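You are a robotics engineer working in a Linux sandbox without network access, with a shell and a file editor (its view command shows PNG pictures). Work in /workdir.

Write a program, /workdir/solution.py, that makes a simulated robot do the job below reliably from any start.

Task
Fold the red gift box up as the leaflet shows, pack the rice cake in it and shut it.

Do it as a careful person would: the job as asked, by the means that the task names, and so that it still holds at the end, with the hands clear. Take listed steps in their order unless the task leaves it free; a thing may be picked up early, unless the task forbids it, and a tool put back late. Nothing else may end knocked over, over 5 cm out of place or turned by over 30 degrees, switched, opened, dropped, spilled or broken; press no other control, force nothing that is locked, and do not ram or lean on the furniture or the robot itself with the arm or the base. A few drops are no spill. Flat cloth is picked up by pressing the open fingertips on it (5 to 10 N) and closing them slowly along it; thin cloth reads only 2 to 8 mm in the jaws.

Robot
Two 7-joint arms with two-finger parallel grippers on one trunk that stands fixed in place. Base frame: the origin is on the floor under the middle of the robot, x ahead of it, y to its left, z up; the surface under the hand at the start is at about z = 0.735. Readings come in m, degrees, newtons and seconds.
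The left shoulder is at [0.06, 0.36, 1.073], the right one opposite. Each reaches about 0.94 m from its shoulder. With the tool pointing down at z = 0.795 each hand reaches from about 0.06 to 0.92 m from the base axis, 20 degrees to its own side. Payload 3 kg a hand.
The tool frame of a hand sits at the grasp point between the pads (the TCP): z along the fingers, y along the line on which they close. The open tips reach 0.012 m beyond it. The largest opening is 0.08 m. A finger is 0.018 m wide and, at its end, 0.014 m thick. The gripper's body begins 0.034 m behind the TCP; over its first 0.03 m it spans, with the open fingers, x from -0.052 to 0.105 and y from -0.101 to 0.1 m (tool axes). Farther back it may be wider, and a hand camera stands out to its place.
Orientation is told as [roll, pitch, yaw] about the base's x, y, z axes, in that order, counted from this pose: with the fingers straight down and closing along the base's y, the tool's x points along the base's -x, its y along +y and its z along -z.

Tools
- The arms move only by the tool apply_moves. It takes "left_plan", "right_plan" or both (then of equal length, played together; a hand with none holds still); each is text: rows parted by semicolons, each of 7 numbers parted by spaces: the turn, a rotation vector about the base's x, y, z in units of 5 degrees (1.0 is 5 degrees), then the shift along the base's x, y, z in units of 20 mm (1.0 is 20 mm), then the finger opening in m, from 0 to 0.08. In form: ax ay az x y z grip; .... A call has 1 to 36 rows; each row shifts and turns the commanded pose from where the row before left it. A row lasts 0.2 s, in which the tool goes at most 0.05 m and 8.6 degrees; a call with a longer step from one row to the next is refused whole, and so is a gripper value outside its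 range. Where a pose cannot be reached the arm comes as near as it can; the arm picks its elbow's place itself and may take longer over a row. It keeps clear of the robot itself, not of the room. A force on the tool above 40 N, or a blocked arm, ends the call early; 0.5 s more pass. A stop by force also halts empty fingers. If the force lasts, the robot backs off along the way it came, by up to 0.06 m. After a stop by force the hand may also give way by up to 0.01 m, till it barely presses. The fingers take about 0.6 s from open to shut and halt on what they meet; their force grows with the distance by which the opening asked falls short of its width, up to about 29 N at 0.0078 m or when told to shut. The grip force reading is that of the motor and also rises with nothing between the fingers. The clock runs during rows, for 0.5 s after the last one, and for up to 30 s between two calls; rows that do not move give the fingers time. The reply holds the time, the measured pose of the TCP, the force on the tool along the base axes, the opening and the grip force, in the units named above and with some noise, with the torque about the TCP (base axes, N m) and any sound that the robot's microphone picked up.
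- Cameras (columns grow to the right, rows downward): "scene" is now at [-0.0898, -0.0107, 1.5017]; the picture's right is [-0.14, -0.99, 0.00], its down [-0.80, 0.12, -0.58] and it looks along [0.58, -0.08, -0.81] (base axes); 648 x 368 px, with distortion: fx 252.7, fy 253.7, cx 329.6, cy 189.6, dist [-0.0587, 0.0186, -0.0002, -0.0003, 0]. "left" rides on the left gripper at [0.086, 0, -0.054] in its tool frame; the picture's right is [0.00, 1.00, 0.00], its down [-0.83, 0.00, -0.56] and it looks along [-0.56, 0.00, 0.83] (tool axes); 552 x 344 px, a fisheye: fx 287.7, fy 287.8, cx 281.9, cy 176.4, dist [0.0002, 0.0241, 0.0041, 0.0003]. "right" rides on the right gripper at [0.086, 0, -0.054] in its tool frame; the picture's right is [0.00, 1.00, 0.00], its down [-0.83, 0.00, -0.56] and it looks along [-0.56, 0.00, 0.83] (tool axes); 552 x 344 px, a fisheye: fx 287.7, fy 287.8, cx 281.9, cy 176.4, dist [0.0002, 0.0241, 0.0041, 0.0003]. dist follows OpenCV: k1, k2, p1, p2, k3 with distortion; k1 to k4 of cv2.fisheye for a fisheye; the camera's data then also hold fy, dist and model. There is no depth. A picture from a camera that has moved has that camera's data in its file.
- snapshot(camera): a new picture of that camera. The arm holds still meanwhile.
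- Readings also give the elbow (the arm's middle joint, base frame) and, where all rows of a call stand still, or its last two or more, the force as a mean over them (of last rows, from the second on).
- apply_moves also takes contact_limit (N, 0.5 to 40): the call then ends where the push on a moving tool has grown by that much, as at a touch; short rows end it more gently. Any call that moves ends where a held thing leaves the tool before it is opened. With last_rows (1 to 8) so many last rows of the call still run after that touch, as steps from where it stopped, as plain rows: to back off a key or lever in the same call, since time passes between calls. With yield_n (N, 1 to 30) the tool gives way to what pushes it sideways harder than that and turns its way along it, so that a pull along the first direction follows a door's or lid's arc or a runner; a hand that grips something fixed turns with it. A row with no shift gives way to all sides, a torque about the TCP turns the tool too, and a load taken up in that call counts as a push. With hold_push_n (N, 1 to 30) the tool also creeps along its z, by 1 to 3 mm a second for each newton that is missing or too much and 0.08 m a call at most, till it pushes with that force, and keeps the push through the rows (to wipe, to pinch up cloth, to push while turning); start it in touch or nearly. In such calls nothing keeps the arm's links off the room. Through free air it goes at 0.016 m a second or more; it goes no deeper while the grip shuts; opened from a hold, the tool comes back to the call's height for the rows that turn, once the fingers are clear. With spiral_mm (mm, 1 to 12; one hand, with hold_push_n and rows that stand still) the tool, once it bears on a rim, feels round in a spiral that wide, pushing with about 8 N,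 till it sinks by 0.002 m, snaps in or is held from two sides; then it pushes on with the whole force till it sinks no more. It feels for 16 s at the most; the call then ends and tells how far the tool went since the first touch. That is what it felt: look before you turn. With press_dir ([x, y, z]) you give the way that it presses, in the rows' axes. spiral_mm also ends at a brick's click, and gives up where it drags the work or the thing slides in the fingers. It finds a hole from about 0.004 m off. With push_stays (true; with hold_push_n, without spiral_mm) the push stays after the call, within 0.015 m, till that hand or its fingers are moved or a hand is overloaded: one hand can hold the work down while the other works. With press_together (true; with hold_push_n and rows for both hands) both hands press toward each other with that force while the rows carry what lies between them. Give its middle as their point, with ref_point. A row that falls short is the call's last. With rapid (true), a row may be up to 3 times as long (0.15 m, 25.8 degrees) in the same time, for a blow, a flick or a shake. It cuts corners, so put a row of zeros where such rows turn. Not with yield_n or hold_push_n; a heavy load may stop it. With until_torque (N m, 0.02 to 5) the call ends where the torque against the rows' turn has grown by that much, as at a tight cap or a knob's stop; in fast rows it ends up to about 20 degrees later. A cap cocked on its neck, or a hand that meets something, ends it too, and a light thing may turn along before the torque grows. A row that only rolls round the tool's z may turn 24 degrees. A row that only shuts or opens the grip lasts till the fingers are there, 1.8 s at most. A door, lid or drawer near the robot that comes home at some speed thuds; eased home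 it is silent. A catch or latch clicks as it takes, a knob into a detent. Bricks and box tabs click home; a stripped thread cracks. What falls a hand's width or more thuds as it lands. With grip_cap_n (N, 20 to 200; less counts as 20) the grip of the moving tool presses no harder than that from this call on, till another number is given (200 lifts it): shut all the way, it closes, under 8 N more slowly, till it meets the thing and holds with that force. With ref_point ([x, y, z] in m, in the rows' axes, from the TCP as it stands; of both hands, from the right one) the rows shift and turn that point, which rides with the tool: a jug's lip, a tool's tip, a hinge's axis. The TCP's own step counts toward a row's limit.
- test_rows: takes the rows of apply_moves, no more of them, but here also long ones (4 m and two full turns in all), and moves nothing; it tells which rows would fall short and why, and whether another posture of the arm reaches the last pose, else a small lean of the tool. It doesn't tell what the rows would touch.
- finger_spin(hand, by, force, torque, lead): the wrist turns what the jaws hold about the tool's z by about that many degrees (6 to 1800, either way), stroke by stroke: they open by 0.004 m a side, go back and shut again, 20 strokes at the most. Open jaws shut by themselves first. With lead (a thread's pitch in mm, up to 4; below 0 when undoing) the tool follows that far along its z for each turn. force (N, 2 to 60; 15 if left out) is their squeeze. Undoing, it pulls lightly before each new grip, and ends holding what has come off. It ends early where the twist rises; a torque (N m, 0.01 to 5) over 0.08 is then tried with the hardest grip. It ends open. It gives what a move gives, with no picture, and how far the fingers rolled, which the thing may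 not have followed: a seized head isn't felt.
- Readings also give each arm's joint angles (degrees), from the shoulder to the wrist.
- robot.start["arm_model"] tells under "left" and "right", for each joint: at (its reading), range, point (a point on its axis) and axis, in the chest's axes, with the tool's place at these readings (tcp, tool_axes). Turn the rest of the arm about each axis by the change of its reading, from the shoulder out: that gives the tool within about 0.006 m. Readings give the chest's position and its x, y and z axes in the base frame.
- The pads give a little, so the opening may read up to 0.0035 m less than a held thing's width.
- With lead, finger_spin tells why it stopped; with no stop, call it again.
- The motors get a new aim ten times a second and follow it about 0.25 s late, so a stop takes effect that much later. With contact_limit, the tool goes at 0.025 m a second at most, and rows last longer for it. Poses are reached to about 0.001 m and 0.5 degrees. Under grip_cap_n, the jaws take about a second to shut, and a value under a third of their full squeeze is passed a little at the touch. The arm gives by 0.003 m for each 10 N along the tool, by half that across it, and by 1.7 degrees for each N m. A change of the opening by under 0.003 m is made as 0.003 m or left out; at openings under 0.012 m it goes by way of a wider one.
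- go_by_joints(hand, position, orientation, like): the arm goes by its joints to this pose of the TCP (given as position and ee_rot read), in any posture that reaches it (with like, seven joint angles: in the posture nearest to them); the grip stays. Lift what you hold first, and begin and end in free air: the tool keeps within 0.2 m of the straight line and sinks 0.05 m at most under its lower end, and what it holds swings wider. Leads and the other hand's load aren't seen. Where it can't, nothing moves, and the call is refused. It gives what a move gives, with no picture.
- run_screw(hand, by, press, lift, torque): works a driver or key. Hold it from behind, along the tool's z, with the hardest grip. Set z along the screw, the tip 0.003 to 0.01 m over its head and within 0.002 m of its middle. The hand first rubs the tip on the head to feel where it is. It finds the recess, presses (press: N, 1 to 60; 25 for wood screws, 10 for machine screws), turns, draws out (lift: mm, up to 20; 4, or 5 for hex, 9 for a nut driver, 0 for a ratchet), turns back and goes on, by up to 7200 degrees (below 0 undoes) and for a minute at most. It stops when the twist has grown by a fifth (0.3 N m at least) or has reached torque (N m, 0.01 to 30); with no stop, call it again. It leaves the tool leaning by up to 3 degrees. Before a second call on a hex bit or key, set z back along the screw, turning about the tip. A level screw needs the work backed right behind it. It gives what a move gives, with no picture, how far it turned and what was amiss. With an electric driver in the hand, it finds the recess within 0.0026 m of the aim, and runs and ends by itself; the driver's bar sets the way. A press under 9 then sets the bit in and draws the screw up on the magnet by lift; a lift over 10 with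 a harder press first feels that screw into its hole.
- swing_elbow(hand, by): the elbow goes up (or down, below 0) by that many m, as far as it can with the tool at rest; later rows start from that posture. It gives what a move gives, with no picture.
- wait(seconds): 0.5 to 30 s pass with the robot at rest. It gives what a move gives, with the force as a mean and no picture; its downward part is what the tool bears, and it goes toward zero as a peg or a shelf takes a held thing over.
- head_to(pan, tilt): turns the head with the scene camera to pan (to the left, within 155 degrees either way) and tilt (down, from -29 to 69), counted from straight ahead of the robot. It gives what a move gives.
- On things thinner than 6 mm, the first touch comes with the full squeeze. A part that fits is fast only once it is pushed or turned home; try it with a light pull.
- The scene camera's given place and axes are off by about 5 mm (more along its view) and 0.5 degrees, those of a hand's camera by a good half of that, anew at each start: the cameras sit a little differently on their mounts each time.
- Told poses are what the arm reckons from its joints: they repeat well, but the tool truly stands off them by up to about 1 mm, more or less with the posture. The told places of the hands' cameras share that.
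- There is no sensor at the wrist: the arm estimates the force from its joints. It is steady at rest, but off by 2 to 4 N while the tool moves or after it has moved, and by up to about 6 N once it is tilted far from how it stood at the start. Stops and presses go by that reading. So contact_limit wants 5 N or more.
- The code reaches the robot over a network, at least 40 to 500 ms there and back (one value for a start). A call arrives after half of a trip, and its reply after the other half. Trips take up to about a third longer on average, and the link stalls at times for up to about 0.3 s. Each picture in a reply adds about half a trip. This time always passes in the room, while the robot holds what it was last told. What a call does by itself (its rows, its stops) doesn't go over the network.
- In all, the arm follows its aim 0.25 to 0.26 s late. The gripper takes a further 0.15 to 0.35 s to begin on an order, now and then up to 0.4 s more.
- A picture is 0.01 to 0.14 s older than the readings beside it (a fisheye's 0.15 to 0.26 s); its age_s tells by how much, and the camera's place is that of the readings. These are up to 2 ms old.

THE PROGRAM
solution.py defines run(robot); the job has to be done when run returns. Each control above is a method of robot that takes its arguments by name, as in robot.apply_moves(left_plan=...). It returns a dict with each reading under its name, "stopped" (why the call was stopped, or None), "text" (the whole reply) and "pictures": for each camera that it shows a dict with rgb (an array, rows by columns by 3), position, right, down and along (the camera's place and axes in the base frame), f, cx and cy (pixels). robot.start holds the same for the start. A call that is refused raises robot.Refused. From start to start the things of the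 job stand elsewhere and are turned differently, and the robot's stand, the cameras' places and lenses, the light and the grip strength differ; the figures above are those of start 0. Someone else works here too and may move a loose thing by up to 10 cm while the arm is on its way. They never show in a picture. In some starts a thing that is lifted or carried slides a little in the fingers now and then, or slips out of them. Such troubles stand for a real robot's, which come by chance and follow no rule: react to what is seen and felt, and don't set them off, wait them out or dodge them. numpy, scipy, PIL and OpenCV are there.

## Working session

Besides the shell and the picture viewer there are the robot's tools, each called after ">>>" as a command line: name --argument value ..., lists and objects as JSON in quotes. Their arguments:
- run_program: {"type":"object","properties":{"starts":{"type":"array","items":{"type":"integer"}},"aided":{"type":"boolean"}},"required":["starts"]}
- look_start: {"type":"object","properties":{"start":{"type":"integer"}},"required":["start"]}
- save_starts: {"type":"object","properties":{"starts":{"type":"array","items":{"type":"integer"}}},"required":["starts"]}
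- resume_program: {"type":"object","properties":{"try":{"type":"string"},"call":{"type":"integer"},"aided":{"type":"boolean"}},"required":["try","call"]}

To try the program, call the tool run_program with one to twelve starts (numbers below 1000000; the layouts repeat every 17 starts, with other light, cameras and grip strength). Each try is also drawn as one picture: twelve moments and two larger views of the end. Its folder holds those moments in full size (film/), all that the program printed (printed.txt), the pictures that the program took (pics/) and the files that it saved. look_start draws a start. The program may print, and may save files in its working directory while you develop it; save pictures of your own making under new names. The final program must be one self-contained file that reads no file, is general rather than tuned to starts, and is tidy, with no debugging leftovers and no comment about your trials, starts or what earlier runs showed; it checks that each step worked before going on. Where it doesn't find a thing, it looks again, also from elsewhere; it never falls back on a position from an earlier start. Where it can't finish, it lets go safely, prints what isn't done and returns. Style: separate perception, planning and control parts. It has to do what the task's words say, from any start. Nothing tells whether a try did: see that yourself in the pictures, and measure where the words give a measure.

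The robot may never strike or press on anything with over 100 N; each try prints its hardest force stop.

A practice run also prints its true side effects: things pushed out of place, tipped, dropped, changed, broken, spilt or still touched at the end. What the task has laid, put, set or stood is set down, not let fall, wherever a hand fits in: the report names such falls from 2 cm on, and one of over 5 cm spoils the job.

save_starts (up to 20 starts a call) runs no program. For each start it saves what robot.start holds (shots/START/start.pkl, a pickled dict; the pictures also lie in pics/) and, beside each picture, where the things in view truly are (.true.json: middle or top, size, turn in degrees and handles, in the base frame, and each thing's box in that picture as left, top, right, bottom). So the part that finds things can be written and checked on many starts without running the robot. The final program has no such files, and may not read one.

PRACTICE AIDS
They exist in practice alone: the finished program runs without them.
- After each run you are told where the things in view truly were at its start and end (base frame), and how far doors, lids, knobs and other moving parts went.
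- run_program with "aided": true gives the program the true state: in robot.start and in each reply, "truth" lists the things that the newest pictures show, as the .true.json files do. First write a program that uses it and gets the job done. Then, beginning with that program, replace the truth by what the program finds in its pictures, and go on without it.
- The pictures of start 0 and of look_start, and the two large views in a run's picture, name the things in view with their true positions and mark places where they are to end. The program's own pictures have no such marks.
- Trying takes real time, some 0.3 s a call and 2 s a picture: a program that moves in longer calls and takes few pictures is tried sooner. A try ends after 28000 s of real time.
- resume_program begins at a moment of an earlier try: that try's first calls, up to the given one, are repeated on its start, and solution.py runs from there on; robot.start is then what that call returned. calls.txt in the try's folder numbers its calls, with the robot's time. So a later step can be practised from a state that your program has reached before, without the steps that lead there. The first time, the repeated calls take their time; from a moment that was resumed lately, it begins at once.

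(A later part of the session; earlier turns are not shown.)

```bash
cd /workdir; cat src/c_plan.py
```

```text
# ---------------------------------------------------------------------------------------------
# Planning
# ---------------------------------------------------------------------------------------------

FRONT, BACK = (-HALF_WIDTH, CARD / 2), (HALF_WIDTH, CARD / 2)  # (u, z) of the two long creases


def attitude(yaw=0.0, back=0.0, side=0.0):
    """Tool axes. At yaw 0 the jaws close along v with the camera in front; the wrist leans to +u by back, to +v by side."""
    return turn("y", back) @ turn("x", -side) @ turn("z", yaw) @ FINGERS_DOWN


def put(spot, point, axes, gap):
    """The pose that brings a spot of the tool to a point."""
    return Pose(np.asarray(point, float) - axes @ np.asarray(spot, float), axes, gap)


def pad(finger, point, axes, gap):
    """The end of the pad of the finger on the tool's +y (1) or -y (-1) side is at the point."""
    return put((0, finger * gap / 2, TIP), point, axes, gap)


def tips(point, axes, gap):
    """The fingertips stand on the point, with their lowest corner at its height."""
    corners = np.array([(x, y, z) for x, z in ((-9, 8.5), (-5.5, TIP), (5.5, TIP), (9, 8.5))
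                        for y in (-gap / 2 - 13, gap / 2 + 13)])
    pose = put((0, 0, TIP), point, axes, gap)
    return shifted(pose, z=point[2] - (corners @ axes[2] + pose.point[2]).min())


def shifted(pose, u=0.0, v=0.0, z=0.0):
    return pose._replace(point=pose.point + (u, v, z))


def drawn_back(pose, distance):
    return pose._replace(point=pose.point - distance * pose.axes[:, 2])


def at_height(pose, z):
    return shifted(pose, z=z - pose.point[2])


def about(crease, radius, elevation, v):
    """A point at that radius from a long crease; elevation counts from +u."""
    c, s = cos_sin(elevation)
    return np.array([crease[0] + radius * c, v, crease[1] + radius * s])


def mirror(pose):
    flip = np.diag([1.0, -1.0, 1.0])
    return Pose(flip @ pose.point, flip @ pose.axes @ flip, pose.gap)


def both(step, way, rows=1):
    """The right hand goes the way, and the left one its mirror image."""
    return beat(step, rows, right=way, left=[mirror(pose) for pose in way])


HAND_ROOM = np.array([(25, 355), (47, 225), (82, 170)])  # corners (u, v) of the room that the left hand needs beside the box


def cake_clearance(workplace, cake):
    """How far the cake lies from the left hand's room, and from where the hand that takes it would meet the box."""
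    hull, middle = workplace.from_base(cake_hull(cake))[:, None, :2], workplace.from_base(cake.centre)[:2]
    return min((hull - HAND_ROOM).max(2).min(), np.linalg.norm(np.maximum(np.abs(middle - (57, 0)) - (108, 100), 0)) - 115)


def choose_workplace(board, cake=None):
    """The place that the arms reach best of those where the box stands on the board, away from the leaflet and from the cake."""
    def fits(place):
        floor = board.from_base(place.to_base([(u, v, 0) for u, v in PANELS["floor"].outline]))
        return ((np.abs(floor[:, :2]) < BOARD_HALF - 15).all() and board.from_base(place.origin)[0] <= -115
                and (cake is None or cake_clearance(place, cake) >= 10))

    def strain(place):
        x, y, _ = place.origin
        return np.hypot(2.5 * (x - 455), y + 160 - 1.5 * max(x - 470, 0))
    places = [GROUND.moved(x, y, yaw=-2) for x in range(410, 541, 5) for y in range(-260, -39, 5) if x <= 490 or y >= -90]
    return min(filter(fits, places), key=strain, default=None)


def choose_cake_place(board, workplace):
    """On the table along the left edge of the board, no farther off than it takes."""
    cakes = [Cake(board.to_base((u, BOARD_HALF[1] + 65, CAKE_SIZE[2] / 2 - BOARD)), board.yaw, 0) for u in range(-60, 151, 10)]
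    return max(cakes, key=lambda cake: min(cake_clearance(workplace, cake), 25))


def draw_back(now, hands):
    return [beat(BRISK, **{hand: shifted(drawn_back(now[hand], 30), z=30) for hand in hands})]


def survey(view):
    """Both hands look down on the blank: first from the front, then from the sides."""
    pose = (tips((20, -150, 240), attitude(back=15), 76), tips((50, -175, 200), attitude(90), 76))[view]
    return [both(FAST, [pose])._replace(free=True)]


def slide_forward(distance):
    """The hands push the far edges of the left lid wing and of the right side flap."""
    def pushers(pushed, z):
        return dict(left=tips((200 - pushed, 110, z), attitude(-90, back=-12), 4), right=tips((57 - pushed, -185, z), attitude(90, back=-12), 4))
    return [fly(**pushers(-8, 60)), beat(BRISK, **pushers(-8, 8)), beat(SLOW, **pushers(-8, -0.6)), beat(7, **pushers(distance, -0.6)),
            beat(BRISK, **pushers(distance - 4, 20)), both(FAST, [tips((-10, -150, 130), attitude(90), 4)])]


def swung(pose, pivot, axis, angle):
    """The pose after a turn about a line through the pivot."""
    swing = turn(axis, angle)
    return Pose(swing @ (pose.point - pivot) + pivot, swing @ pose.axes, pose.gap)


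def wall_grip(angle, v, gap=0, reach=40):
    """Jaws astride the front wall, which stands at that angle from flat."""
    return Pose(about(FRONT, reach, 180 - angle, v), attitude(-90, back=angle - 90), gap)


def front_scoop(u, z, back=-26, side=0):
    return pad(-1, (u, 18, z), attitude(-90, back, side), 24)


def floor_holder(u, z):
    return tips((u, -95, z), attitude(back=30), 76)


def scoop_arc(crease, radius, end):
    start = [front_scoop(-104, -3), front_scoop(-100, 0, -28), front_scoop(-97, 5, -32)]
    arc = [front_scoop(*about(crease, radius, 180 - a, 0)[::2], -32, np.interp(a, (25, 90), (0, 18))) for a in steps(600 / radius, end)]
    return start, arc


def reach_over_blank(now):
    return [fly(left=[at_height(now["left"], 70), front_scoop(-112, 40)],
                right=[at_height(now["right"], 60), tips((120, -130, 50), attitude(45, back=15), 76), floor_holder(70, 30)])]


def press_blank(now, u, z):
    return [fly(right=[at_height(now["right"], max(now["right"].point[2], 36)), floor_holder(u, 22)]),
            beat(BRISK, right=floor_holder(u, 6)), beat(SLOW, right=floor_holder(u, z))]


def scoop_front_edge(now, start):
    return [fly(left=[at_height(now["left"], max(now["left"].point[2], 56)), front_scoop(-112, 40)]), beat(BRISK, left=front_scoop(-112, 6)),
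            beat(SLOW, left=[front_scoop(-112, -3), *start])]


def ease_back_crease(now):
    """With the back wall held down, lifting the front edge off the board's step leaves the lid standing clear of the board."""
    start, arc = scoop_arc(BACK, 142, 52)
    down = [shifted(pose, u=-3) for pose in arc[::-1]] + [front_scoop(-110, -3)]
    return [*scoop_front_edge(now, start), beat(BRISK, left=arc), beat(BRISK, left=down)]


def leave_front_edge():
    return [beat(BRISK, left=[front_scoop(-130, -2), front_scoop(-130, 50)])]


def fold_front_wall(now):
    start, arc = scoop_arc(FRONT, 50, 132)
    return [*scoop_front_edge(now, start), beat(FOLD, left=arc), beat(rows=2), beat(BRISK, left=arc[::-1][:7] + [front_scoop(-90, 66, -32, 10)])]


def hold_side_flap():
    def holder(z):
        return tips((-4, 166, z), attitude(-90, side=24), 46)
    return [fly(left=[shifted(holder(90), u=-60, v=-30), holder(40)]), beat(BRISK, left=holder(6)), beat(SLOW, left=holder(-2))]


def fold_back_wall(now, wall):
    """The fingers get under the far edge of the lid and bring it over."""
    def pusher(radius, elevation):
        return put((9, 0, TIP), about(BACK, radius, elevation, 10), attitude(back=18), 76)
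    under, above = max(wall - 3, 5), pusher(208, wall + 11)
    arc = [pusher(196, under)] + [pusher(182, a) for a in steps(under + 11, 140)]
    return [fly(right=[shifted(now["right"], z=35), shifted(above, u=-90, v=-60, z=40), shifted(above, z=25)]),
            beat(BRISK, right=pusher(208, under)),
            beat(FOLD, right=arc[:2]), beat(30, right=arc[2:]), beat(rows=2),
            beat(right=arc[::-1][:6] + [pusher(228, 72)])]


def take_front_wall(now, angle):
    grip = wall_grip(angle, 70, 30, reach=32)
    return [fly(left=[at_height(now["left"], 100), drawn_back(grip, 70)], right=tips((60, -220, 200), attitude(), 76)),
            beat(BRISK, left=grip), beat(left=grip._replace(gap=0))]


def ear_point(end, wall, fold, along, up):
    """A point of the right ear of the front (-1) or back (1) wall: along from its hinge, up from the wall's foot."""
    (cw, sw), (cf, sf) = cos_sin(wall), cos_sin(fold)
    return np.array([end * (HALF_WIDTH + up * cw - along * sf * sw), -95 - along * cf, CARD / 2 + up * sw + along * sf * cw])


def fold_ear(end, wall):
    """The pad of the outer finger meets the free edge of the front (-1) or back (1) ear aslant and sweeps it round."""
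    slant = 45 if end > 0 else 35
    axes = attitude(end * slant, back=-10 if end > 0 else 0, side=-6)

    def pusher(fold):
        along, up = np.interp(fold, (45, 90), (40, 32)), np.interp(fold, (45, 90), (30, 24))
        return pad(-1, ear_point(end, wall, fold, along, up) - (0, 0, 9), axes, 40)
    c, s = cos_sin(slant)
    start = shifted(pusher(0), u=end * 12 * s, v=-12 * c)
    arc = [pusher(fold) for fold in steps(0, 130 if end > 0 else 122, 15)]
    return [fly(right=at_height(start, 95)), beat(BRISK, right=start), beat(FOLD, right=arc), beat(),
            beat(BRISK, right=arc[::-1][:5] + [shifted(arc[3], u=end * 4, v=-4)]), beat(right=at_height(arc[3], 95))]


def carry(now, u, v, yaw):
    """The free hand goes along, which keeps it out of the way and the box in its sight."""
    return [beat(BRISK, **{hand: shifted(swung(now[hand], np.zeros(3), "z", yaw), u, v) for hand in HANDS})]


def beside(radius, elevation, inward=0.0, z=CARD / 2):
    """A point at that radius from a line along the right side; elevation counts from outward."""
    c, s = cos_sin(elevation)
    return np.array([0, -HALF_LENGTH + inward - radius * c, z + radius * s])


def raise_side(now, pivot, tilt):
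    """The left hand tips the box about a line at v = pivot, so that the right one gets a pad under the side flap and folds it up."""
    def scoop(point):
        return pad(-1, point, attitude(side=-27), 44)
    tipped = swung(now["left"], np.array([0, pivot, 0]), "x", -tilt)
    arc = [scoop(beside(np.interp(a, (20, 90), (112, 100)), a)) for a in steps(16, 106)]
    return [fly(right=[at_height(now["right"], 100), scoop((0, -240, 70))]), beat(BRISK, left=tipped, right=scoop((0, -238, 12))),
            beat(FOLD, right=scoop((0, -217, 14))), beat(FOLD, left=now["left"], right=arc[0]), beat(BRISK, right=arc), beat(),
            beat(BRISK, right=arc[::-1][:5] + [scoop(beside(135, 45))])]


def let_go_front(now):
    opened = now["left"]._replace(gap=30)
    return [beat(left=opened), beat(left=[drawn_back(opened, 50), tips((-20, 230, 170), attitude(-45), 40)])]


def lid_grip(wall, lid, gap, low=False):
    """The left jaws astride the left edge of the lid; they reach past the wing at its upper end."""
    along, v, lean = (62, 85, 45) if low else (70, 80, 50)
    return Pose(on_lid(wall, lid, along, 0, v), attitude(90, back=90 - lid, side=lean), gap)


def take_lid(now, wall, lid, low=False):
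    grip = lid_grip(wall, lid, 46, low)
    return [fly(left=[at_height(now["left"], 190), drawn_back(grip, 70)]), beat(BRISK, left=grip), beat(left=grip._replace(gap=0))]


def set_gap(now, hand, gap):
    return [beat(**{hand: now[hand]._replace(gap=gap)})]


def retake_lid(wall, lid, low):
    return [beat(FOLD, left=lid_grip(wall, lid, 30, low)), beat(left=lid_grip(wall, lid, 0, low))]


def swing_lid(now, angle):
    return [beat(FOLD, left=[swung(now["left"], about(BACK, 0, 0, 0), "y", -a) for a in steps(0, angle)[1:]])]


def let_go_lid(now):
    opened = now["left"]._replace(gap=40)
    return [beat(left=opened), beat(left=drawn_back(opened, 70))]


def palm(u, v, z, lean=10, back=-23):
    """The inner edge of the right palm, where it meets the back of the rear finger, is at the point."""
    return put((-20, -25, -34), (u, v, z), attitude(90, back=back, side=-lean), 0)


def bar_side(now):
    """The palm lays the side flap over while the fingers right the front wall; the wall top then locks both ears.

    The hand leans toward the robot until it is down, or the wall's edge would jam on the finger's sloping back.
    """
    rise = [palm(-88, v, z, 14, 0) for v, z in ((-230, 58), (-204, 58), (-184, 76), (-160, 88), (-125, 88))]
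    return [fly(right=[at_height(now["right"], 130), at_height(rise[0], 80)]), beat(BRISK, right=rise), beat(BRISK, right=palm(-98, -100, 86)),
            beat(FOLD, right=palm(-98, -77, 86)), beat(FOLD, right=palm(-44, -75, 89)), beat(FOLD, right=palm(-42, -72, 69, 5)),
            beat(SLOW, right=[palm(-37, -70, 65, 2, -10), palm(-35, -68, 62, 0, 0), palm(-35, -64, 55, 0, 0)]), beat()]


def lift_bar(now):
    return [beat(FOLD, right=shifted(now["right"], u=-12, z=3)), beat(BRISK, right=[palm(-64, -90, 100, 8, 0), palm(-75, -170, 130, 8, 0)])]


ROLL_U = -15


def side_jaws(inward, z, side, gap):
    return put((0, 0, TIP), beside(0, 0, inward, z) + (ROLL_U, 0, 0), attitude(side=side), gap)


def roll_side(pinned):
    """The back of the inner finger rolls the flap over the ears, until the jaws stand astride the double wall.

    A flap that the ears pin down is first lifted with the jaws shut, so that the outer finger clears the board.
    """
    def pusher(point, lean=15, gap=64):
        return put((0, gap / 2 + 13, TIP), point + (ROLL_U, 0, 0), attitude(side=-lean), gap)
    if pinned:
        rise = [pusher(beside(np.interp(a, (20, 55), (116, 104)), a), np.interp(a, (30, 70), (30, 15)), 0) for a in steps(7, 70, 9)]
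        lift = [beat(FOLD, right=rise[:3]), beat(BRISK, right=rise[3:]), beat(right=pusher(beside(104, 74)), rows=3)]
    else:
        rise = [pusher(beside(104, a)) for a in steps(30, 74)]
        lift = [beat(BRISK, right=rise)]
    over = [pusher(beside(np.interp(a, (90, 180), (44, 50)), a, 3.4, 62)) for a in steps(100, 180, 20)]
    return [fly(right=[at_height(shifted(rise[0], v=-34), 150), shifted(rise[0], v=-24)]), *lift, beat(BRISK, right=pusher(beside(104, 88))),
            beat(FOLD, right=over), beat(right=side_jaws(15, 47, -13, 48), rows=3),
            beat(FOLD, right=[side_jaws(17, 38, -10, 48), side_jaws(14, 22, 0, 48)])]


DOUBLE_WALL = 9.3


def seat_side():
    return [beat(FOLD, right=side_jaws(5, 22, 0, 24), rows=3)]


def squeeze_side(gap, z=22):
    """The jaws swing the inner wall up against the ears, which brings its tab over the slot."""
    return [beat(SLOW, right=side_jaws(4, z, 0, 15)), beat(right=side_jaws(4, z, 0, gap)), beat(rows=2)]


def press_side(gap, z):
    """The palm comes down on the wall top."""
    return [beat(2, right=side_jaws(4, z, 0, gap)), beat(rows=2)]


def clamp_side(now):
    grip = side_jaws(4, 26, 0, 32)
    return [fly(right=[tips((-10, -220, 150), attitude(40, side=-25), 32), shifted(drawn_back(grip, 80), u=-15, v=-50), drawn_back(grip, 60)]), beat(BRISK, right=grip), beat(right=grip._replace(gap=0))]


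def leave_side(now):
    opened = now["right"]._replace(gap=24)
    return [beat(right=opened), beat(BRISK, right=drawn_back(opened, 50)), beat(right=[shifted(drawn_back(opened, 80), v=-60), PARKED])]


def on_lid(wall, lid, along, depth, v):
    """A point along the lid from its hinge and at a depth in front of its inner face; lid counts from +u."""
    c, s = cos_sin(lid)
    return about(BACK, WALL, wall, v) + (along * c - depth * s, 0, along * s + depth * c)


PARKED = tips((0, -240, 170), attitude(70, side=-25), 40)


def park(now):
    return [beat(right=[at_height(now["right"], max(now["right"].point[2], 150)), PARKED])]


def push_lid_back(now, wall):
    def pusher(lid, depth=0):
        return put((-9, 0, TIP), on_lid(wall, lid, 116, depth, -60), attitude(), 0)
    arc = [pusher(lid) for lid in steps(wall, -12)]
    start = pusher(wall, 24)
    return [fly(right=[at_height(now["right"], 230), at_height(start, 230)]), beat(BRISK, right=start), beat(BRISK, right=arc), beat(),
            beat(BRISK, right=[pusher(lid) for lid in steps(0, 60)] + [pusher(60, 30)]), beat(right=[shifted(pusher(60, 30), v=-130), PARKED])]


def set_lid(now, wall, lid, stages):
    """The left hand, which holds the lid, takes the back wall and the lid through the stages, each a pair of angles."""
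    def moved(to_wall, to_lid):
        pose = swung(now["left"], on_lid(wall, lid, 0, 0, 0), "y", lid - to_lid)
        return shifted(pose, *(on_lid(to_wall, lid, 0, 0, 0) - on_lid(wall, lid, 0, 0, 0)))
    stages = np.array([(wall, lid), *stages])
    return [beat(FOLD, left=[moved(*angles) for angles in np.linspace(a, b, 6)[1:]]) for a, b in zip(stages, stages[1:])]


CAKE_GAP = 34.2  # asking for this gap gives a grip that holds the cake without denting it


def cake_frame(cake):
    """At the middle of the cake with v along it, whichever way round suits the left wrist."""
    return Frame(cake.centre, (cake.yaw + 165) % 180 - 75)


def cake_jaws(z, gap):
    return Pose(np.array([0.0, 0.0, z]), attitude(-90), gap)


def over_cake(now, z):
    return [fly(left=[at_height(now["left"], max(now["left"].point[2], z)), cake_jaws(z, 72)])]


def astride_cake():
    return [beat(SLOW + 1, left=cake_jaws(CAKE_GRIP_HEIGHT, 72))]


def lift_cake():
    return [beat(left=cake_jaws(CAKE_GRIP_HEIGHT, CAKE_GAP)), beat(rows=3), beat(FOLD, left=cake_jaws(26, CAKE_GAP))]


def set_cake_down(now):
    return [beat(30, left=[at_height(now["left"], 70), cake_jaws(70, CAKE_GAP)]), beat(FOLD, left=cake_jaws(CAKE_GRIP_HEIGHT + 2, CAKE_GAP)),
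            beat(left=cake_jaws(CAKE_GRIP_HEIGHT + 2, 60)), beat(BRISK, left=cake_jaws(110, 60))]


CAKE_LOW = Pose(np.array([7, 0, 45.0]), attitude(-90, back=-14), CAKE_GAP)


def bring_cake(now):
    """The cake is turned beside the box, clear of the folded wing, and the hand leans toward the robot to clear the lid."""
    over = shifted(CAKE_LOW, u=-10, z=85)
    return [beat(BRISK, left=at_height(now["left"], 130)), beat(30, left=[shifted(over, v=np.clip(now["left"].point[1], 220, 300)), over])]


def lay_cake(v):
    """The hand goes down at v as far as the fingers fit between the walls."""
    low = shifted(CAKE_LOW, v=v)
    opened = low._replace(gap=48)
    return [beat(BRISK, left=[shifted(low, u=-10, z=85), shifted(low, z=40)]), beat(FOLD, left=low), beat(left=opened),
            beat(BRISK, left=shifted(opened, u=-10, z=90))]


def fold_wing(now, wall, lid):
    """The rear finger, reaching in from the side, sweeps the right wing round."""
    def pusher(depth, v):
        return put((-7, -30, TIP), on_lid(wall, lid, 54, depth, v), attitude(90, back=90 - lid, side=-52), 60)
    start = pusher(-25, -124)
    arc = [pusher(*spot) for spot in ((-3, -124), (18, -118), (32, -105), (38, -88), (35, -72), (30, -58))]
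    clear = drawn_back(now["right"], 60)
    return [fly(right=[clear, tips((clear.point[0], -170, 170), attitude(45, side=-25), 60), drawn_back(start, 50)]), beat(BRISK, right=start), beat(FOLD, right=arc), beat(),
            beat(BRISK, right=[arc[4], arc[3], pusher(36, -125)]), beat(right=drawn_back(pusher(36, -125), 50))]


def on_tuck(wall, lid, fold, radius, v):
    """A point on the outside of the tuck flap."""
    c, s = cos_sin(fold)
    return on_lid(wall, lid, LID + radius * c + CARD / 2 * s, radius * s - CARD / 2 * c, v)


def fold_tuck(wall, lid):
    """The front finger sweeps the tuck flap over; the other one stays behind the lid."""
    def pusher(fold):
        behind = np.interp(lid + fold, (150, 190), (13, 0))
        return put((0, -38 - behind, TIP), on_tuck(wall, lid, fold, 38, 30), attitude(-90), 76)
    arc = [pusher(fold) for fold in steps(0, 130, 15)]
    start = shifted(arc[0], u=14)
    return [fly(left=[shifted(start, v=150, z=50), shifted(start, z=50)]), beat(BRISK, left=start), beat(FOLD, left=arc), beat(),
            beat(BRISK, left=[pusher(100), pusher(70), shifted(pusher(70), z=25)])]


def take_side_wall(now):
    grip = Pose(np.array([-31, 95, 51.0]), attitude(back=-26), 28)
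    return [fly(left=[shifted(now["left"], u=-40, v=110), drawn_back(grip, 110), drawn_back(grip, 50)]), beat(BRISK, left=grip), beat(left=grip._replace(gap=0))]


def wing_jaws(wall, lid, outward=0.0):
    """The right hand is astride the lid's right edge: the outer fingertip presses the wing in, the inner one lies on the lid."""
    axes = turn("y", 0.45 * (90 - lid)) @ turn("z", -45) @ attitude(back=45)
    return pad(-1, on_lid(wall, lid, 58, 22, -84 - outward), axes, 35)


def take_wings(wall, lid):
    near = wing_jaws(wall, lid, 22)
    return [both(FAST, [drawn_back(near, 50)])._replace(free=True), both(BRISK, [near]), both(SLOW, [wing_jaws(wall, lid)])]


def wings_in(wall, start, end):
    return [both(SLOW + 2, [wing_jaws(wall, lid) for lid in steps(start, end, 8)[1:]])]


def crease_lid(wall):
    """The outer fingers pass outside the walls while the inner ones push the lid on, so that it stays down far enough to keep the wings in."""
    def jaws(lid, outward):
        pose = wing_jaws(wall, 147, outward)
        return shifted(pose, *(on_lid(wall, lid, 62, 0, 0) - on_lid(wall, 147, 62, 0, 0)))
    return [both(SLOW + 2, [jaws(147, 20), jaws(158, 26), jaws(166, 26)]), both(FOLD, [jaws(lid, 26) for lid in (150, 135, 120)]),
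            both(FAST, [drawn_back(jaws(115, 30), 50)])]


def hold_wall_top():
    def holder(z):
        return put((5.5, 0, TIP), (-8, 102.5, z), attitude(-90, side=22), 40)
    return [fly(left=shifted(holder(100), v=25)), beat(BRISK, left=holder(68)), beat(3, left=holder(54.5))]


RIDGE_GAP, RIDGE_LEAN = 31, 28


def ridge_jaws(wall, lid, fold, lean, gap, radius=38):
    """The right hand is astride the ridge between lid and tuck flap, with its front pad's end on the flap."""
    return pad(1, on_tuck(wall, lid, fold, radius, 5), attitude(90, back=-lean, side=-15), gap)


def take_ridge(wall, lid):
    """The front finger comes down on the tuck flap and folds it under the lid."""
    start = ridge_jaws(wall, lid, 64, RIDGE_LEAN, 56)
    arc = [ridge_jaws(wall, *angles, RIDGE_LEAN, 56) for angles in ((lid + 4, 80), (138, 95), (141, 110), (144, 122))]
    return [fly(right=drawn_back(start, 50)), beat(BRISK, right=drawn_back(start, 8)), beat(SLOW, right=[start, *arc])]


def lower_lid(wall):
    return [beat(SLOW, 2, right=ridge_jaws(wall, 146, 123, RIDGE_LEAN, 44)), beat(SLOW, 2, right=ridge_jaws(wall, 148, 124, RIDGE_LEAN, RIDGE_GAP)),
            beat(SLOW, right=ridge_jaws(wall, 153, 124, RIDGE_LEAN, RIDGE_GAP))]


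def tuck_in(wall):
    """The front finger stays over the front wall and guides the flap in, while the hand rocks back and its rear finger pushes the lid down."""
    def jaws(lid, fold, lean):
        radius = (RIDGE_GAP * cos_sin(180 - lid + lean)[1] - CARD / 2) / cos_sin(fold)[1]
        return ridge_jaws(wall, lid, fold, lean, RIDGE_GAP, radius)
    return [beat(SLOW, right=[jaws(*stage) for stage in ((158, 116, 24), (163, 106, 15), (168, 99, 6), (174, 94, -4))])]


def press_lid(z):
    """Without leaving the lid, the fingertips slide to its front edge and press it home."""
    def presser(u, z):
        return tips((u, 5, z), attitude(90, side=-15), RIDGE_GAP)
    return [beat(2, right=presser(-22, 64)), beat(2, right=presser(-22, z)), beat(rows=2), beat(SLOW, right=presser(-22, 68)), beat(BRISK, right=presser(-22, 110))]
```

```bash
cd /workdir; cat src/d_job.py
```

```text
# ---------------------------------------------------------------------------------------------
# The job, step by step
# ---------------------------------------------------------------------------------------------

PLAIN, MIRRORED = 1, -1  # mirrored, a plan for the right hand and the right side is played by the left hand on the left side
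SIDE = {PLAIN: "right", MIRRORED: "left"}
TRIES = 3


class GiveUp(Exception):
    """A step did not work however often it was tried."""


class Job:
    def __init__(self, robot):
        self.arms = Arms(robot)
        self.eyes = Eyes(self.arms)
        self.box = self.board = self.cake = None
        self.moved_last = ()

    # Means that all steps share

    def now(self, side):
        return self.arms.aimed(self.box.frame.mirrored(side))

    def angle(self, crease):
        return self.box.angles[crease]

    def wall_and_lid(self):
        return self.angle("back wall"), self.angle("back wall") + self.angle("lid")

    def expect(self, angles, shift=0):
        self.box = Box(self.box.frame.moved(shift), {**self.box.angles, **angles})

    def play(self, side, beats, later=(), **options):
        """After a stop, a hand that pinches card goes back to where it began."""
        frame, before = self.box.frame.mirrored(side), self.now(side)
        hands = {hand for each in beats for hand in each.ways}
        pinching = {hand: before[hand] for hand in hands if self.arms.pinches(frame.hand(hand))}
        self.moved_last = [frame.hand(hand) for hand in hands]
        try:
            self.arms.play(frame, beats, later, **options)
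        except Trouble:
            if pinching and all(self.arms.pinches(frame.hand(hand)) for hand in pinching):
                self.arms.play(frame, [beat(FOLD, **pinching)])
            raise

    def back_off(self):
        free = [hand for hand in self.moved_last if not self.arms.pinches(hand)]
        if free:
            self.arms.play(GROUND, draw_back(self.arms.aimed(GROUND), free))

    def look(self, changed=()):
        """Measures the box anew; if it is not to be made out, again from farther off."""
        for _ in range(TRIES):
            box = locate_box(self.box, self.eyes.views(), changed)
            if box:
                self.box = box
                return
            self.back_off()
        raise GiveUp("the box is not to be seen")

    def attempt(self, what, step, *arguments):
        """Repeats a step until it tells that it has worked."""
        for _ in range(TRIES):
            try:
                if step(*arguments):
                    return
                print(f"Trying to {what}: it has not worked yet.")
            except Trouble as trouble:
                print(f"Trying to {what}: {trouble}.")
                self.back_off()
                if self.board:
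                    self.look([crease for crease in ("front wall", "back wall", "lid") if self.angle(crease) < 80])
        raise GiveUp(f"could not {what}")

    def folded(self, crease, expected, least):
        """Looks whether a crease has been folded far enough."""
        self.expect({crease: expected})
        self.look([crease])
        return (self.angle(crease) - least) * (expected - least) >= 0

    def hold(self, side, hand, plan):
        """Unless the hand pinches card already, it takes hold by the plan."""
        def take():
            self.play(side, plan(self.now(side)))
            if not self.arms.pinches(holder):
                raise Trouble("the jaws are empty")
            return True
        holder = self.box.frame.mirrored(side).hand(hand)
        if not self.arms.pinches(holder):
            self.attempt("take hold of the box", take)

    def hold_front_wall(self, side=PLAIN):
        self.hold(side, "left", lambda now: take_front_wall(now, self.angle("front wall")))

    def hold_lid(self, low):
        self.hold(MIRRORED, "left", lambda now: take_lid(now, *self.wall_and_lid(), low))

    def regrip_lid(self, low, changed):
        """Lets the box settle on the board before it is measured."""
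        self.play(MIRRORED, set_gap(self.now(MIRRORED), "left", 30))
        self.look(changed)
        self.play(MIRRORED, retake_lid(*self.wall_and_lid(), low))

    # Finding things and making room

    def survey(self):
        blank = find_blank(self.eyes.views())
        if not blank:
            pan, tilt = self.arms.reply["head pan, tilt"]
            self.arms.call("head_to", pan=-20 * np.sign(pan), tilt=tilt)
            self.arms.play(GROUND.moved(420, -120), survey(0))
            return False
        self.box, views = blank, []
        for view in (0, 1):
            self.play(PLAIN, survey(view))
            views += self.eyes.views()
        blank = self.eyes.calibrate(find_blank(views) or blank, views)
        if blank:
            self.box, self.board = blank, find_board(views, blank.frame)
            self.cake = find_cake(views, self.board, self.board.origin, 560)
        return bool(blank)

    def search_cake(self):
        """The left hand looks down where the cake was last seen, then round about."""
        middle = self.cake.centre if self.cake else self.board.to_base((-60, BOARD_HALF[1], 20))
        for u, v in ((0, 0), (-120, 60), (-60, -150), (-140, -330)):
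            frame = cake_frame(self.cake or Cake(middle, 90, 0))
            frame = Frame(middle + (u, v, 0), frame.yaw if u == v == 0 else 0)
            self.arms.play(frame, over_cake(self.arms.aimed(frame), 190))
            cake = find_cake(self.eyes.views(), self.board, frame.origin, 260)
            if cake:
                self.cake = cake
                return
        raise GiveUp("the rice cake is not to be seen")

    def make_room(self):
        self.arms.spread_elbows()
        self.attempt("find the flat box", self.survey)
        if not self.cake:
            self.search_cake()
        if not choose_workplace(self.board, self.cake):
            self.attempt("move the rice cake aside", self.move_cake_aside)

    def move_cake_aside(self):
        place = choose_cake_place(self.board, self.workplace())
        self.attempt("pick the rice cake up", self.pick_cake)
        self.set_cake_down(place)
        self.search_cake()
        self.play(PLAIN, survey(1))
        return np.linalg.norm(self.cake.centre - place.centre) < 40

    def workplace(self):
        return choose_workplace(self.board, self.cake) or choose_workplace(self.board) or self.board.moved(-160)

    # Leaflet step 2: front and back wall

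    def fold_long_walls(self):
        side = MIRRORED if self.box.frame.yaw > 20 else PLAIN
        self.attempt("ease the back crease", self.ease_back_crease, side)
        self.attempt("fold the front wall", self.fold_front_wall, side)
        self.attempt("fold the back wall", self.fold_back_wall, side)
        self.attempt("bring the box to the workplace", self.carry_box, side)
        if side == MIRRORED:
            self.play(side, let_go_front(self.now(side)))
            self.look()

    def overhang(self):
        return -BOARD_HALF[0] - self.board.from_base(self.box.frame.to_base((-HALF_WIDTH - WALL, 0, 0)))[0]

    def slide_to_edge(self):
        distance = 26 - self.overhang()
        self.play(PLAIN, slide_forward(distance))
        self.expect({}, -distance)
        self.look()
        return self.overhang() > 12

    def offer_front_edge(self, side):
        """A pad only gets under the front edge where that overhangs the board."""
        if self.overhang() < 12 and self.angle("front wall") < 12:
            self.attempt("slide the blank over the board's edge", self.slide_to_edge)
            self.play(side, reach_over_blank(self.now(side)))

    def ease_back_crease(self, side):
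        self.offer_front_edge(side)
        self.play(side, press_blank(self.now(side), 70, -2))
        self.play(side, ease_back_crease(self.now(side)))
        self.play(side, press_blank(self.now(side), 12, -4.5) + leave_front_edge())
        self.expect({}, 4)
        return self.folded("back wall", 11, 6)

    def fold_front_wall(self, side):
        self.offer_front_edge(side)
        if self.now(side)["right"].point[2] > 25:
            self.play(side, press_blank(self.now(side), 12, -4.5))
        self.play(side, fold_front_wall(self.now(side)))
        self.expect({}, 2)
        return self.folded("front wall", 62, 48)

    def fold_back_wall(self, side):
        self.play(side, hold_side_flap())
        self.play(side, fold_back_wall(self.now(side), self.angle("back wall")))
        self.expect({}, -6)
        return self.folded("back wall", 61, 46)

    def carry_box(self, side):
        self.hold_front_wall(side)
        frame, target = self.box.frame.mirrored(side), self.workplace()
        self.play(side, carry(self.now(side), *frame.from_base(target.origin)[:2], side * (target.yaw - frame.yaw)))
        self.box = self.box._replace(frame=target)
        self.look()
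        return np.linalg.norm(self.box.frame.origin - target.origin) < 15 and abs(self.box.frame.yaw - target.yaw) < 6

    # Leaflet steps 3 and 4: ears and outer walls

    def fold_ears_and_flaps(self):
        for end in ("back", "front"):
            self.attempt(f"fold the right {end} ear", self.fold_ear, PLAIN, end)
        self.attempt("raise the right side", self.raise_side, PLAIN)
        self.expect({"back wall": self.angle("back wall") + 3})
        self.hold_lid(False)
        self.play(PLAIN, let_go_front(self.now(PLAIN)))
        self.look()
        for end in ("front", "back"):
            self.attempt(f"fold the left {end} ear", self.fold_ear, MIRRORED, end)
        self.regrip_lid(False, ["back wall"])
        self.attempt("raise the left side", self.raise_side, MIRRORED)

    def hold_for_side(self, side):
        if side == PLAIN:
            self.hold_front_wall()
        else:
            self.hold_lid(False)

    def fold_ear(self, side, end):
        self.hold_for_side(side)
        self.play(side, fold_ear(1 if end == "back" else -1, self.angle(f"{end} wall") + 1))
        return self.folded(f"{SIDE[side]} {end} ear", 70, 48)

    def raise_side(self, side):
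        self.hold_for_side(side)
        self.play(side, raise_side(self.now(side), *{PLAIN: (224, 4), MIRRORED: (98, 6.5)}[side]))
        return self.folded(f"{SIDE[side]} outer wall", 45, 32)

    # Leaflet step 5: inner walls

    def fold_double_walls(self):
        self.attempt("set the front and back wall upright", self.bar_left_side)
        self.attempt("fold the right double wall", self.fold_double_wall, PLAIN)
        self.hold_lid(True)
        self.lift_bar()
        self.attempt("fold the left double wall", self.fold_double_wall, MIRRORED)

    def bar_left_side(self):
        """The left palm holds the left flap over the ears, and with them both long walls, while the right side is folded."""
        self.hold_lid(False)
        if self.angle("left wall top") > 70:
            self.lift_bar()
        self.attempt("right the back wall", self.right_back_wall)
        self.play(MIRRORED, bar_side(self.now(MIRRORED)))
        self.play(MIRRORED, let_go_lid(self.now(MIRRORED)))
        self.play(PLAIN, park(self.now(PLAIN)))
        self.expect({"front wall": 84, "back wall": 85, "lid": 0, "right outer wall": 18, "left outer wall": 90, "left wall top": 90,
                     "left front ear": 90, "left back ear": 90}, 15)
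        self.look(["back wall", "front wall", "right outer wall"])
        return min(self.angle("front wall"), self.angle("back wall")) > 72

    def right_back_wall(self):
        self.hold_lid(False)
        self.play(MIRRORED, swing_lid(self.now(MIRRORED), 85 - self.angle("back wall")))
        self.expect({"lid": 4}, -5)
        return self.folded("back wall", 80, 66)

    def lift_bar(self):
        self.play(MIRRORED, lift_bar(self.now(MIRRORED)))
        self.expect({"left outer wall": 47, "left wall top": 54, "left front ear": 83})
        self.regrip_lid(True, ["left outer wall"])

    def fold_double_wall(self, side):
        outer, top, inner = (f"{SIDE[side]} {part}" for part in ("outer wall", "wall top", "inner wall"))
        if side == MIRRORED:
            self.hold_lid(True)
        self.play(side, roll_side(side == PLAIN or self.angle(outer) < 34))
        latched = self.latch(side)
        if latched:
            self.expect({outer: 90, top: 82, inner: 98, f"{SIDE[side]} front ear": 90, f"{SIDE[side]} back ear": 90, "front wall": 88, "back wall": 88})
            if side == MIRRORED:
                self.play(side, let_go_lid(self.now(side)))
        self.play(side, leave_side(self.now(side)))
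        self.look([] if latched else [outer, top, inner])
        return latched

    def latch(self, side):
        """The tab lies over its slot when the double wall is squeezed just flat, but a hard squeeze keeps it from going down."""
        hand, asked, self.arms.heard = SIDE[side], 7.0, ""
        self.play(side, seat_side())
        for _ in range(7):
            self.play(side, squeeze_side(asked, 21))
            gap, grip = self.arms.gap(hand), self.arms.grip(hand)
            if gap < DOUBLE_WALL - 1.5:
                return False
            for stroke in (press_side(asked, 10.5), squeeze_side(asked, 13)):
                if "click" not in self.arms.heard:
                    self.play(side, stroke)
            if "click" in self.arms.heard:
                self.play(side, squeeze_side(0, 20))
                return True
            stiffness = np.clip(grip / max(gap - asked, 0.5), 2, 8)
            asked = max(DOUBLE_WALL - (10 if gap < DOUBLE_WALL + 0.5 else max(12, grip + 3)) / stiffness, 0)
        return False

    # The rice cake

    def open_lid(self):
        self.attempt("fold the left lid wing", self.fold_wing, MIRRORED)
        self.attempt("bend the lid back", self.push_lid_back)
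        self.play(PLAIN, leave_side(self.now(PLAIN)))
        self.look()

    def push_lid_back(self):
        self.hold(PLAIN, "right", clamp_side)
        self.play(MIRRORED, push_lid_back(self.now(MIRRORED), self.angle("back wall")))
        return self.folded("lid", -53, -38)

    def holds_cake(self):
        return self.arms.aim["left"].gap == CAKE_GAP and self.arms.gap("left") > CAKE_GAP + 0.7 and self.arms.grip("left") > 2.5

    def cake_stays(self):
        """Looks whether the cake still lies where the hand is going."""
        before, self.cake = self.cake, find_cake(self.eyes.views(), self.board, self.cake.centre, 200) or self.cake
        return np.linalg.norm(self.cake.centre - before.centre) < 12

    def pick_cake(self):
        self.moved_last = ["left"]
        self.search_cake()
        for _ in range(TRIES):
            frame = cake_frame(self.cake)
            self.arms.play(frame, over_cake(self.arms.aimed(frame), 70))
            if self.cake_stays():
                break
        frame = cake_frame(self.cake)
        self.arms.play(frame, over_cake(self.arms.aimed(frame), 50)[:1])
        self.arms.play(frame, astride_cake(), contact_limit=6)
        if not self.cake_stays():
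            raise Trouble("the rice cake has moved")
        self.arms.play(frame, lift_cake())
        if not self.holds_cake():
            self.set_cake_down(self.cake)
        return self.holds_cake()

    def set_cake_down(self, place):
        frame = cake_frame(place)
        self.arms.play(frame, set_cake_down(self.arms.aimed(frame)))
        self.cake = place

    def pack_cake(self):
        self.attempt("pack the rice cake", self.lay_cake)
        self.play(MIRRORED, park(self.now(MIRRORED)))

    def lay_cake(self):
        if not self.holds_cake():
            self.attempt("pick the rice cake up", self.pick_cake)
        self.play(PLAIN, bring_cake(self.now(PLAIN)), lay_cake(0))
        if self.holds_cake():
            cake = find_held_cake(self.eyes.views(), self.arms.aim["left"])
            self.play(PLAIN, lay_cake(np.clip(-self.box.frame.from_base(cake.centre)[1], -30, 30)))
        self.look()
        return cake_is_inside(self.box, self.eyes.views())

    # Leaflet steps 6 and 7: wings, tuck flap and lid

    def fold_lid_flaps(self):
        self.attempt("right the lid", self.right_lid)
        self.attempt("fold the tuck flap", self.fold_tuck)
        self.hold(PLAIN, "left", take_side_wall)
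        self.play(MIRRORED, let_go_lid(self.now(MIRRORED)))
        self.look(["lid"])
        self.attempt("fold the right lid wing", self.fold_wing, PLAIN)
        self.play(PLAIN, park(self.now(PLAIN)))
        self.play(MIRRORED, leave_side(self.now(MIRRORED)))
        self.look(["lid"])

    def right_lid(self):
        self.hold_lid(True)
        self.play(MIRRORED, set_lid(self.now(MIRRORED), *self.wall_and_lid(), [(88, 103), (88, 85)]))
        return self.folded("lid", -2, -15)

    def fold_tuck(self):
        self.hold_lid(True)
        self.play(PLAIN, fold_tuck(*self.wall_and_lid()))
        return self.folded("tuck flap", 66, 48)

    def fold_wing(self, side):
        if side == PLAIN:
            self.hold(PLAIN, "left", take_side_wall)
        else:
            self.hold(PLAIN, "right", clamp_side)
        wall, lid = self.wall_and_lid()
        self.play(side, fold_wing(self.now(side), wall, lid + 3))
        return self.folded(f"{SIDE[side]} lid wing", 74, 52)

    def shut_lid(self):
        self.attempt("shut the lid", self.tuck_lid_in)

    def guide_wings(self):
        wall, lid = self.wall_and_lid()
        self.play(PLAIN, take_wings(wall, lid) + wings_in(wall, lid, 147) + crease_lid(wall))
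        self.expect({"left lid wing": 87, "right lid wing": 87, "tuck flap": 63}, -4)
        return self.folded("lid", 35, 24)

    def tuck_lid_in(self):
        if self.angle("lid") < 24:
            self.attempt("guide the wings into the box", self.guide_wings)
        wall, lid = self.wall_and_lid()
        self.play(MIRRORED, hold_wall_top())
        self.play(MIRRORED, take_ridge(wall, lid) + lower_lid(wall) + tuck_in(wall) + press_lid(59))
        for side in (PLAIN, MIRRORED):
            self.play(side, park(self.now(side)))
        self.expect({"tuck flap": 88}, 5)
        return self.folded("lid", 90, 82)

    def let_go(self):
        if self.holds_cake():
            self.set_cake_down(self.cake)
        now = self.arms.aimed(GROUND)
        self.arms.play(GROUND, [beat(**{hand: now[hand]._replace(gap=max(now[hand].gap, 24)) for hand in HANDS})])
        for _ in range(2):
            self.arms.play(GROUND, draw_back(self.arms.aimed(GROUND), HANDS))


def run(robot):
    job = Job(robot)
    stages = [("finding the things", job.make_room), ("front and back wall", job.fold_long_walls), ("ears and outer walls", job.fold_ears_and_flaps),
              ("inner walls", job.fold_double_walls), ("opening the lid", job.open_lid), ("packing the rice cake", job.pack_cake),
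              ("lid wings and tuck flap", job.fold_lid_flaps), ("shutting the lid", job.shut_lid)]
    for index, (_, stage) in enumerate(stages):
        try:
            stage()
        except (GiveUp, Trouble) as reason:
            print(f"Stopped: {reason}. Not done: {', '.join(name for name, _ in stages[index:])}.")
            with contextlib.suppress(Trouble):
                job.let_go()
            return
    print("The box is folded, packed and shut.")
```

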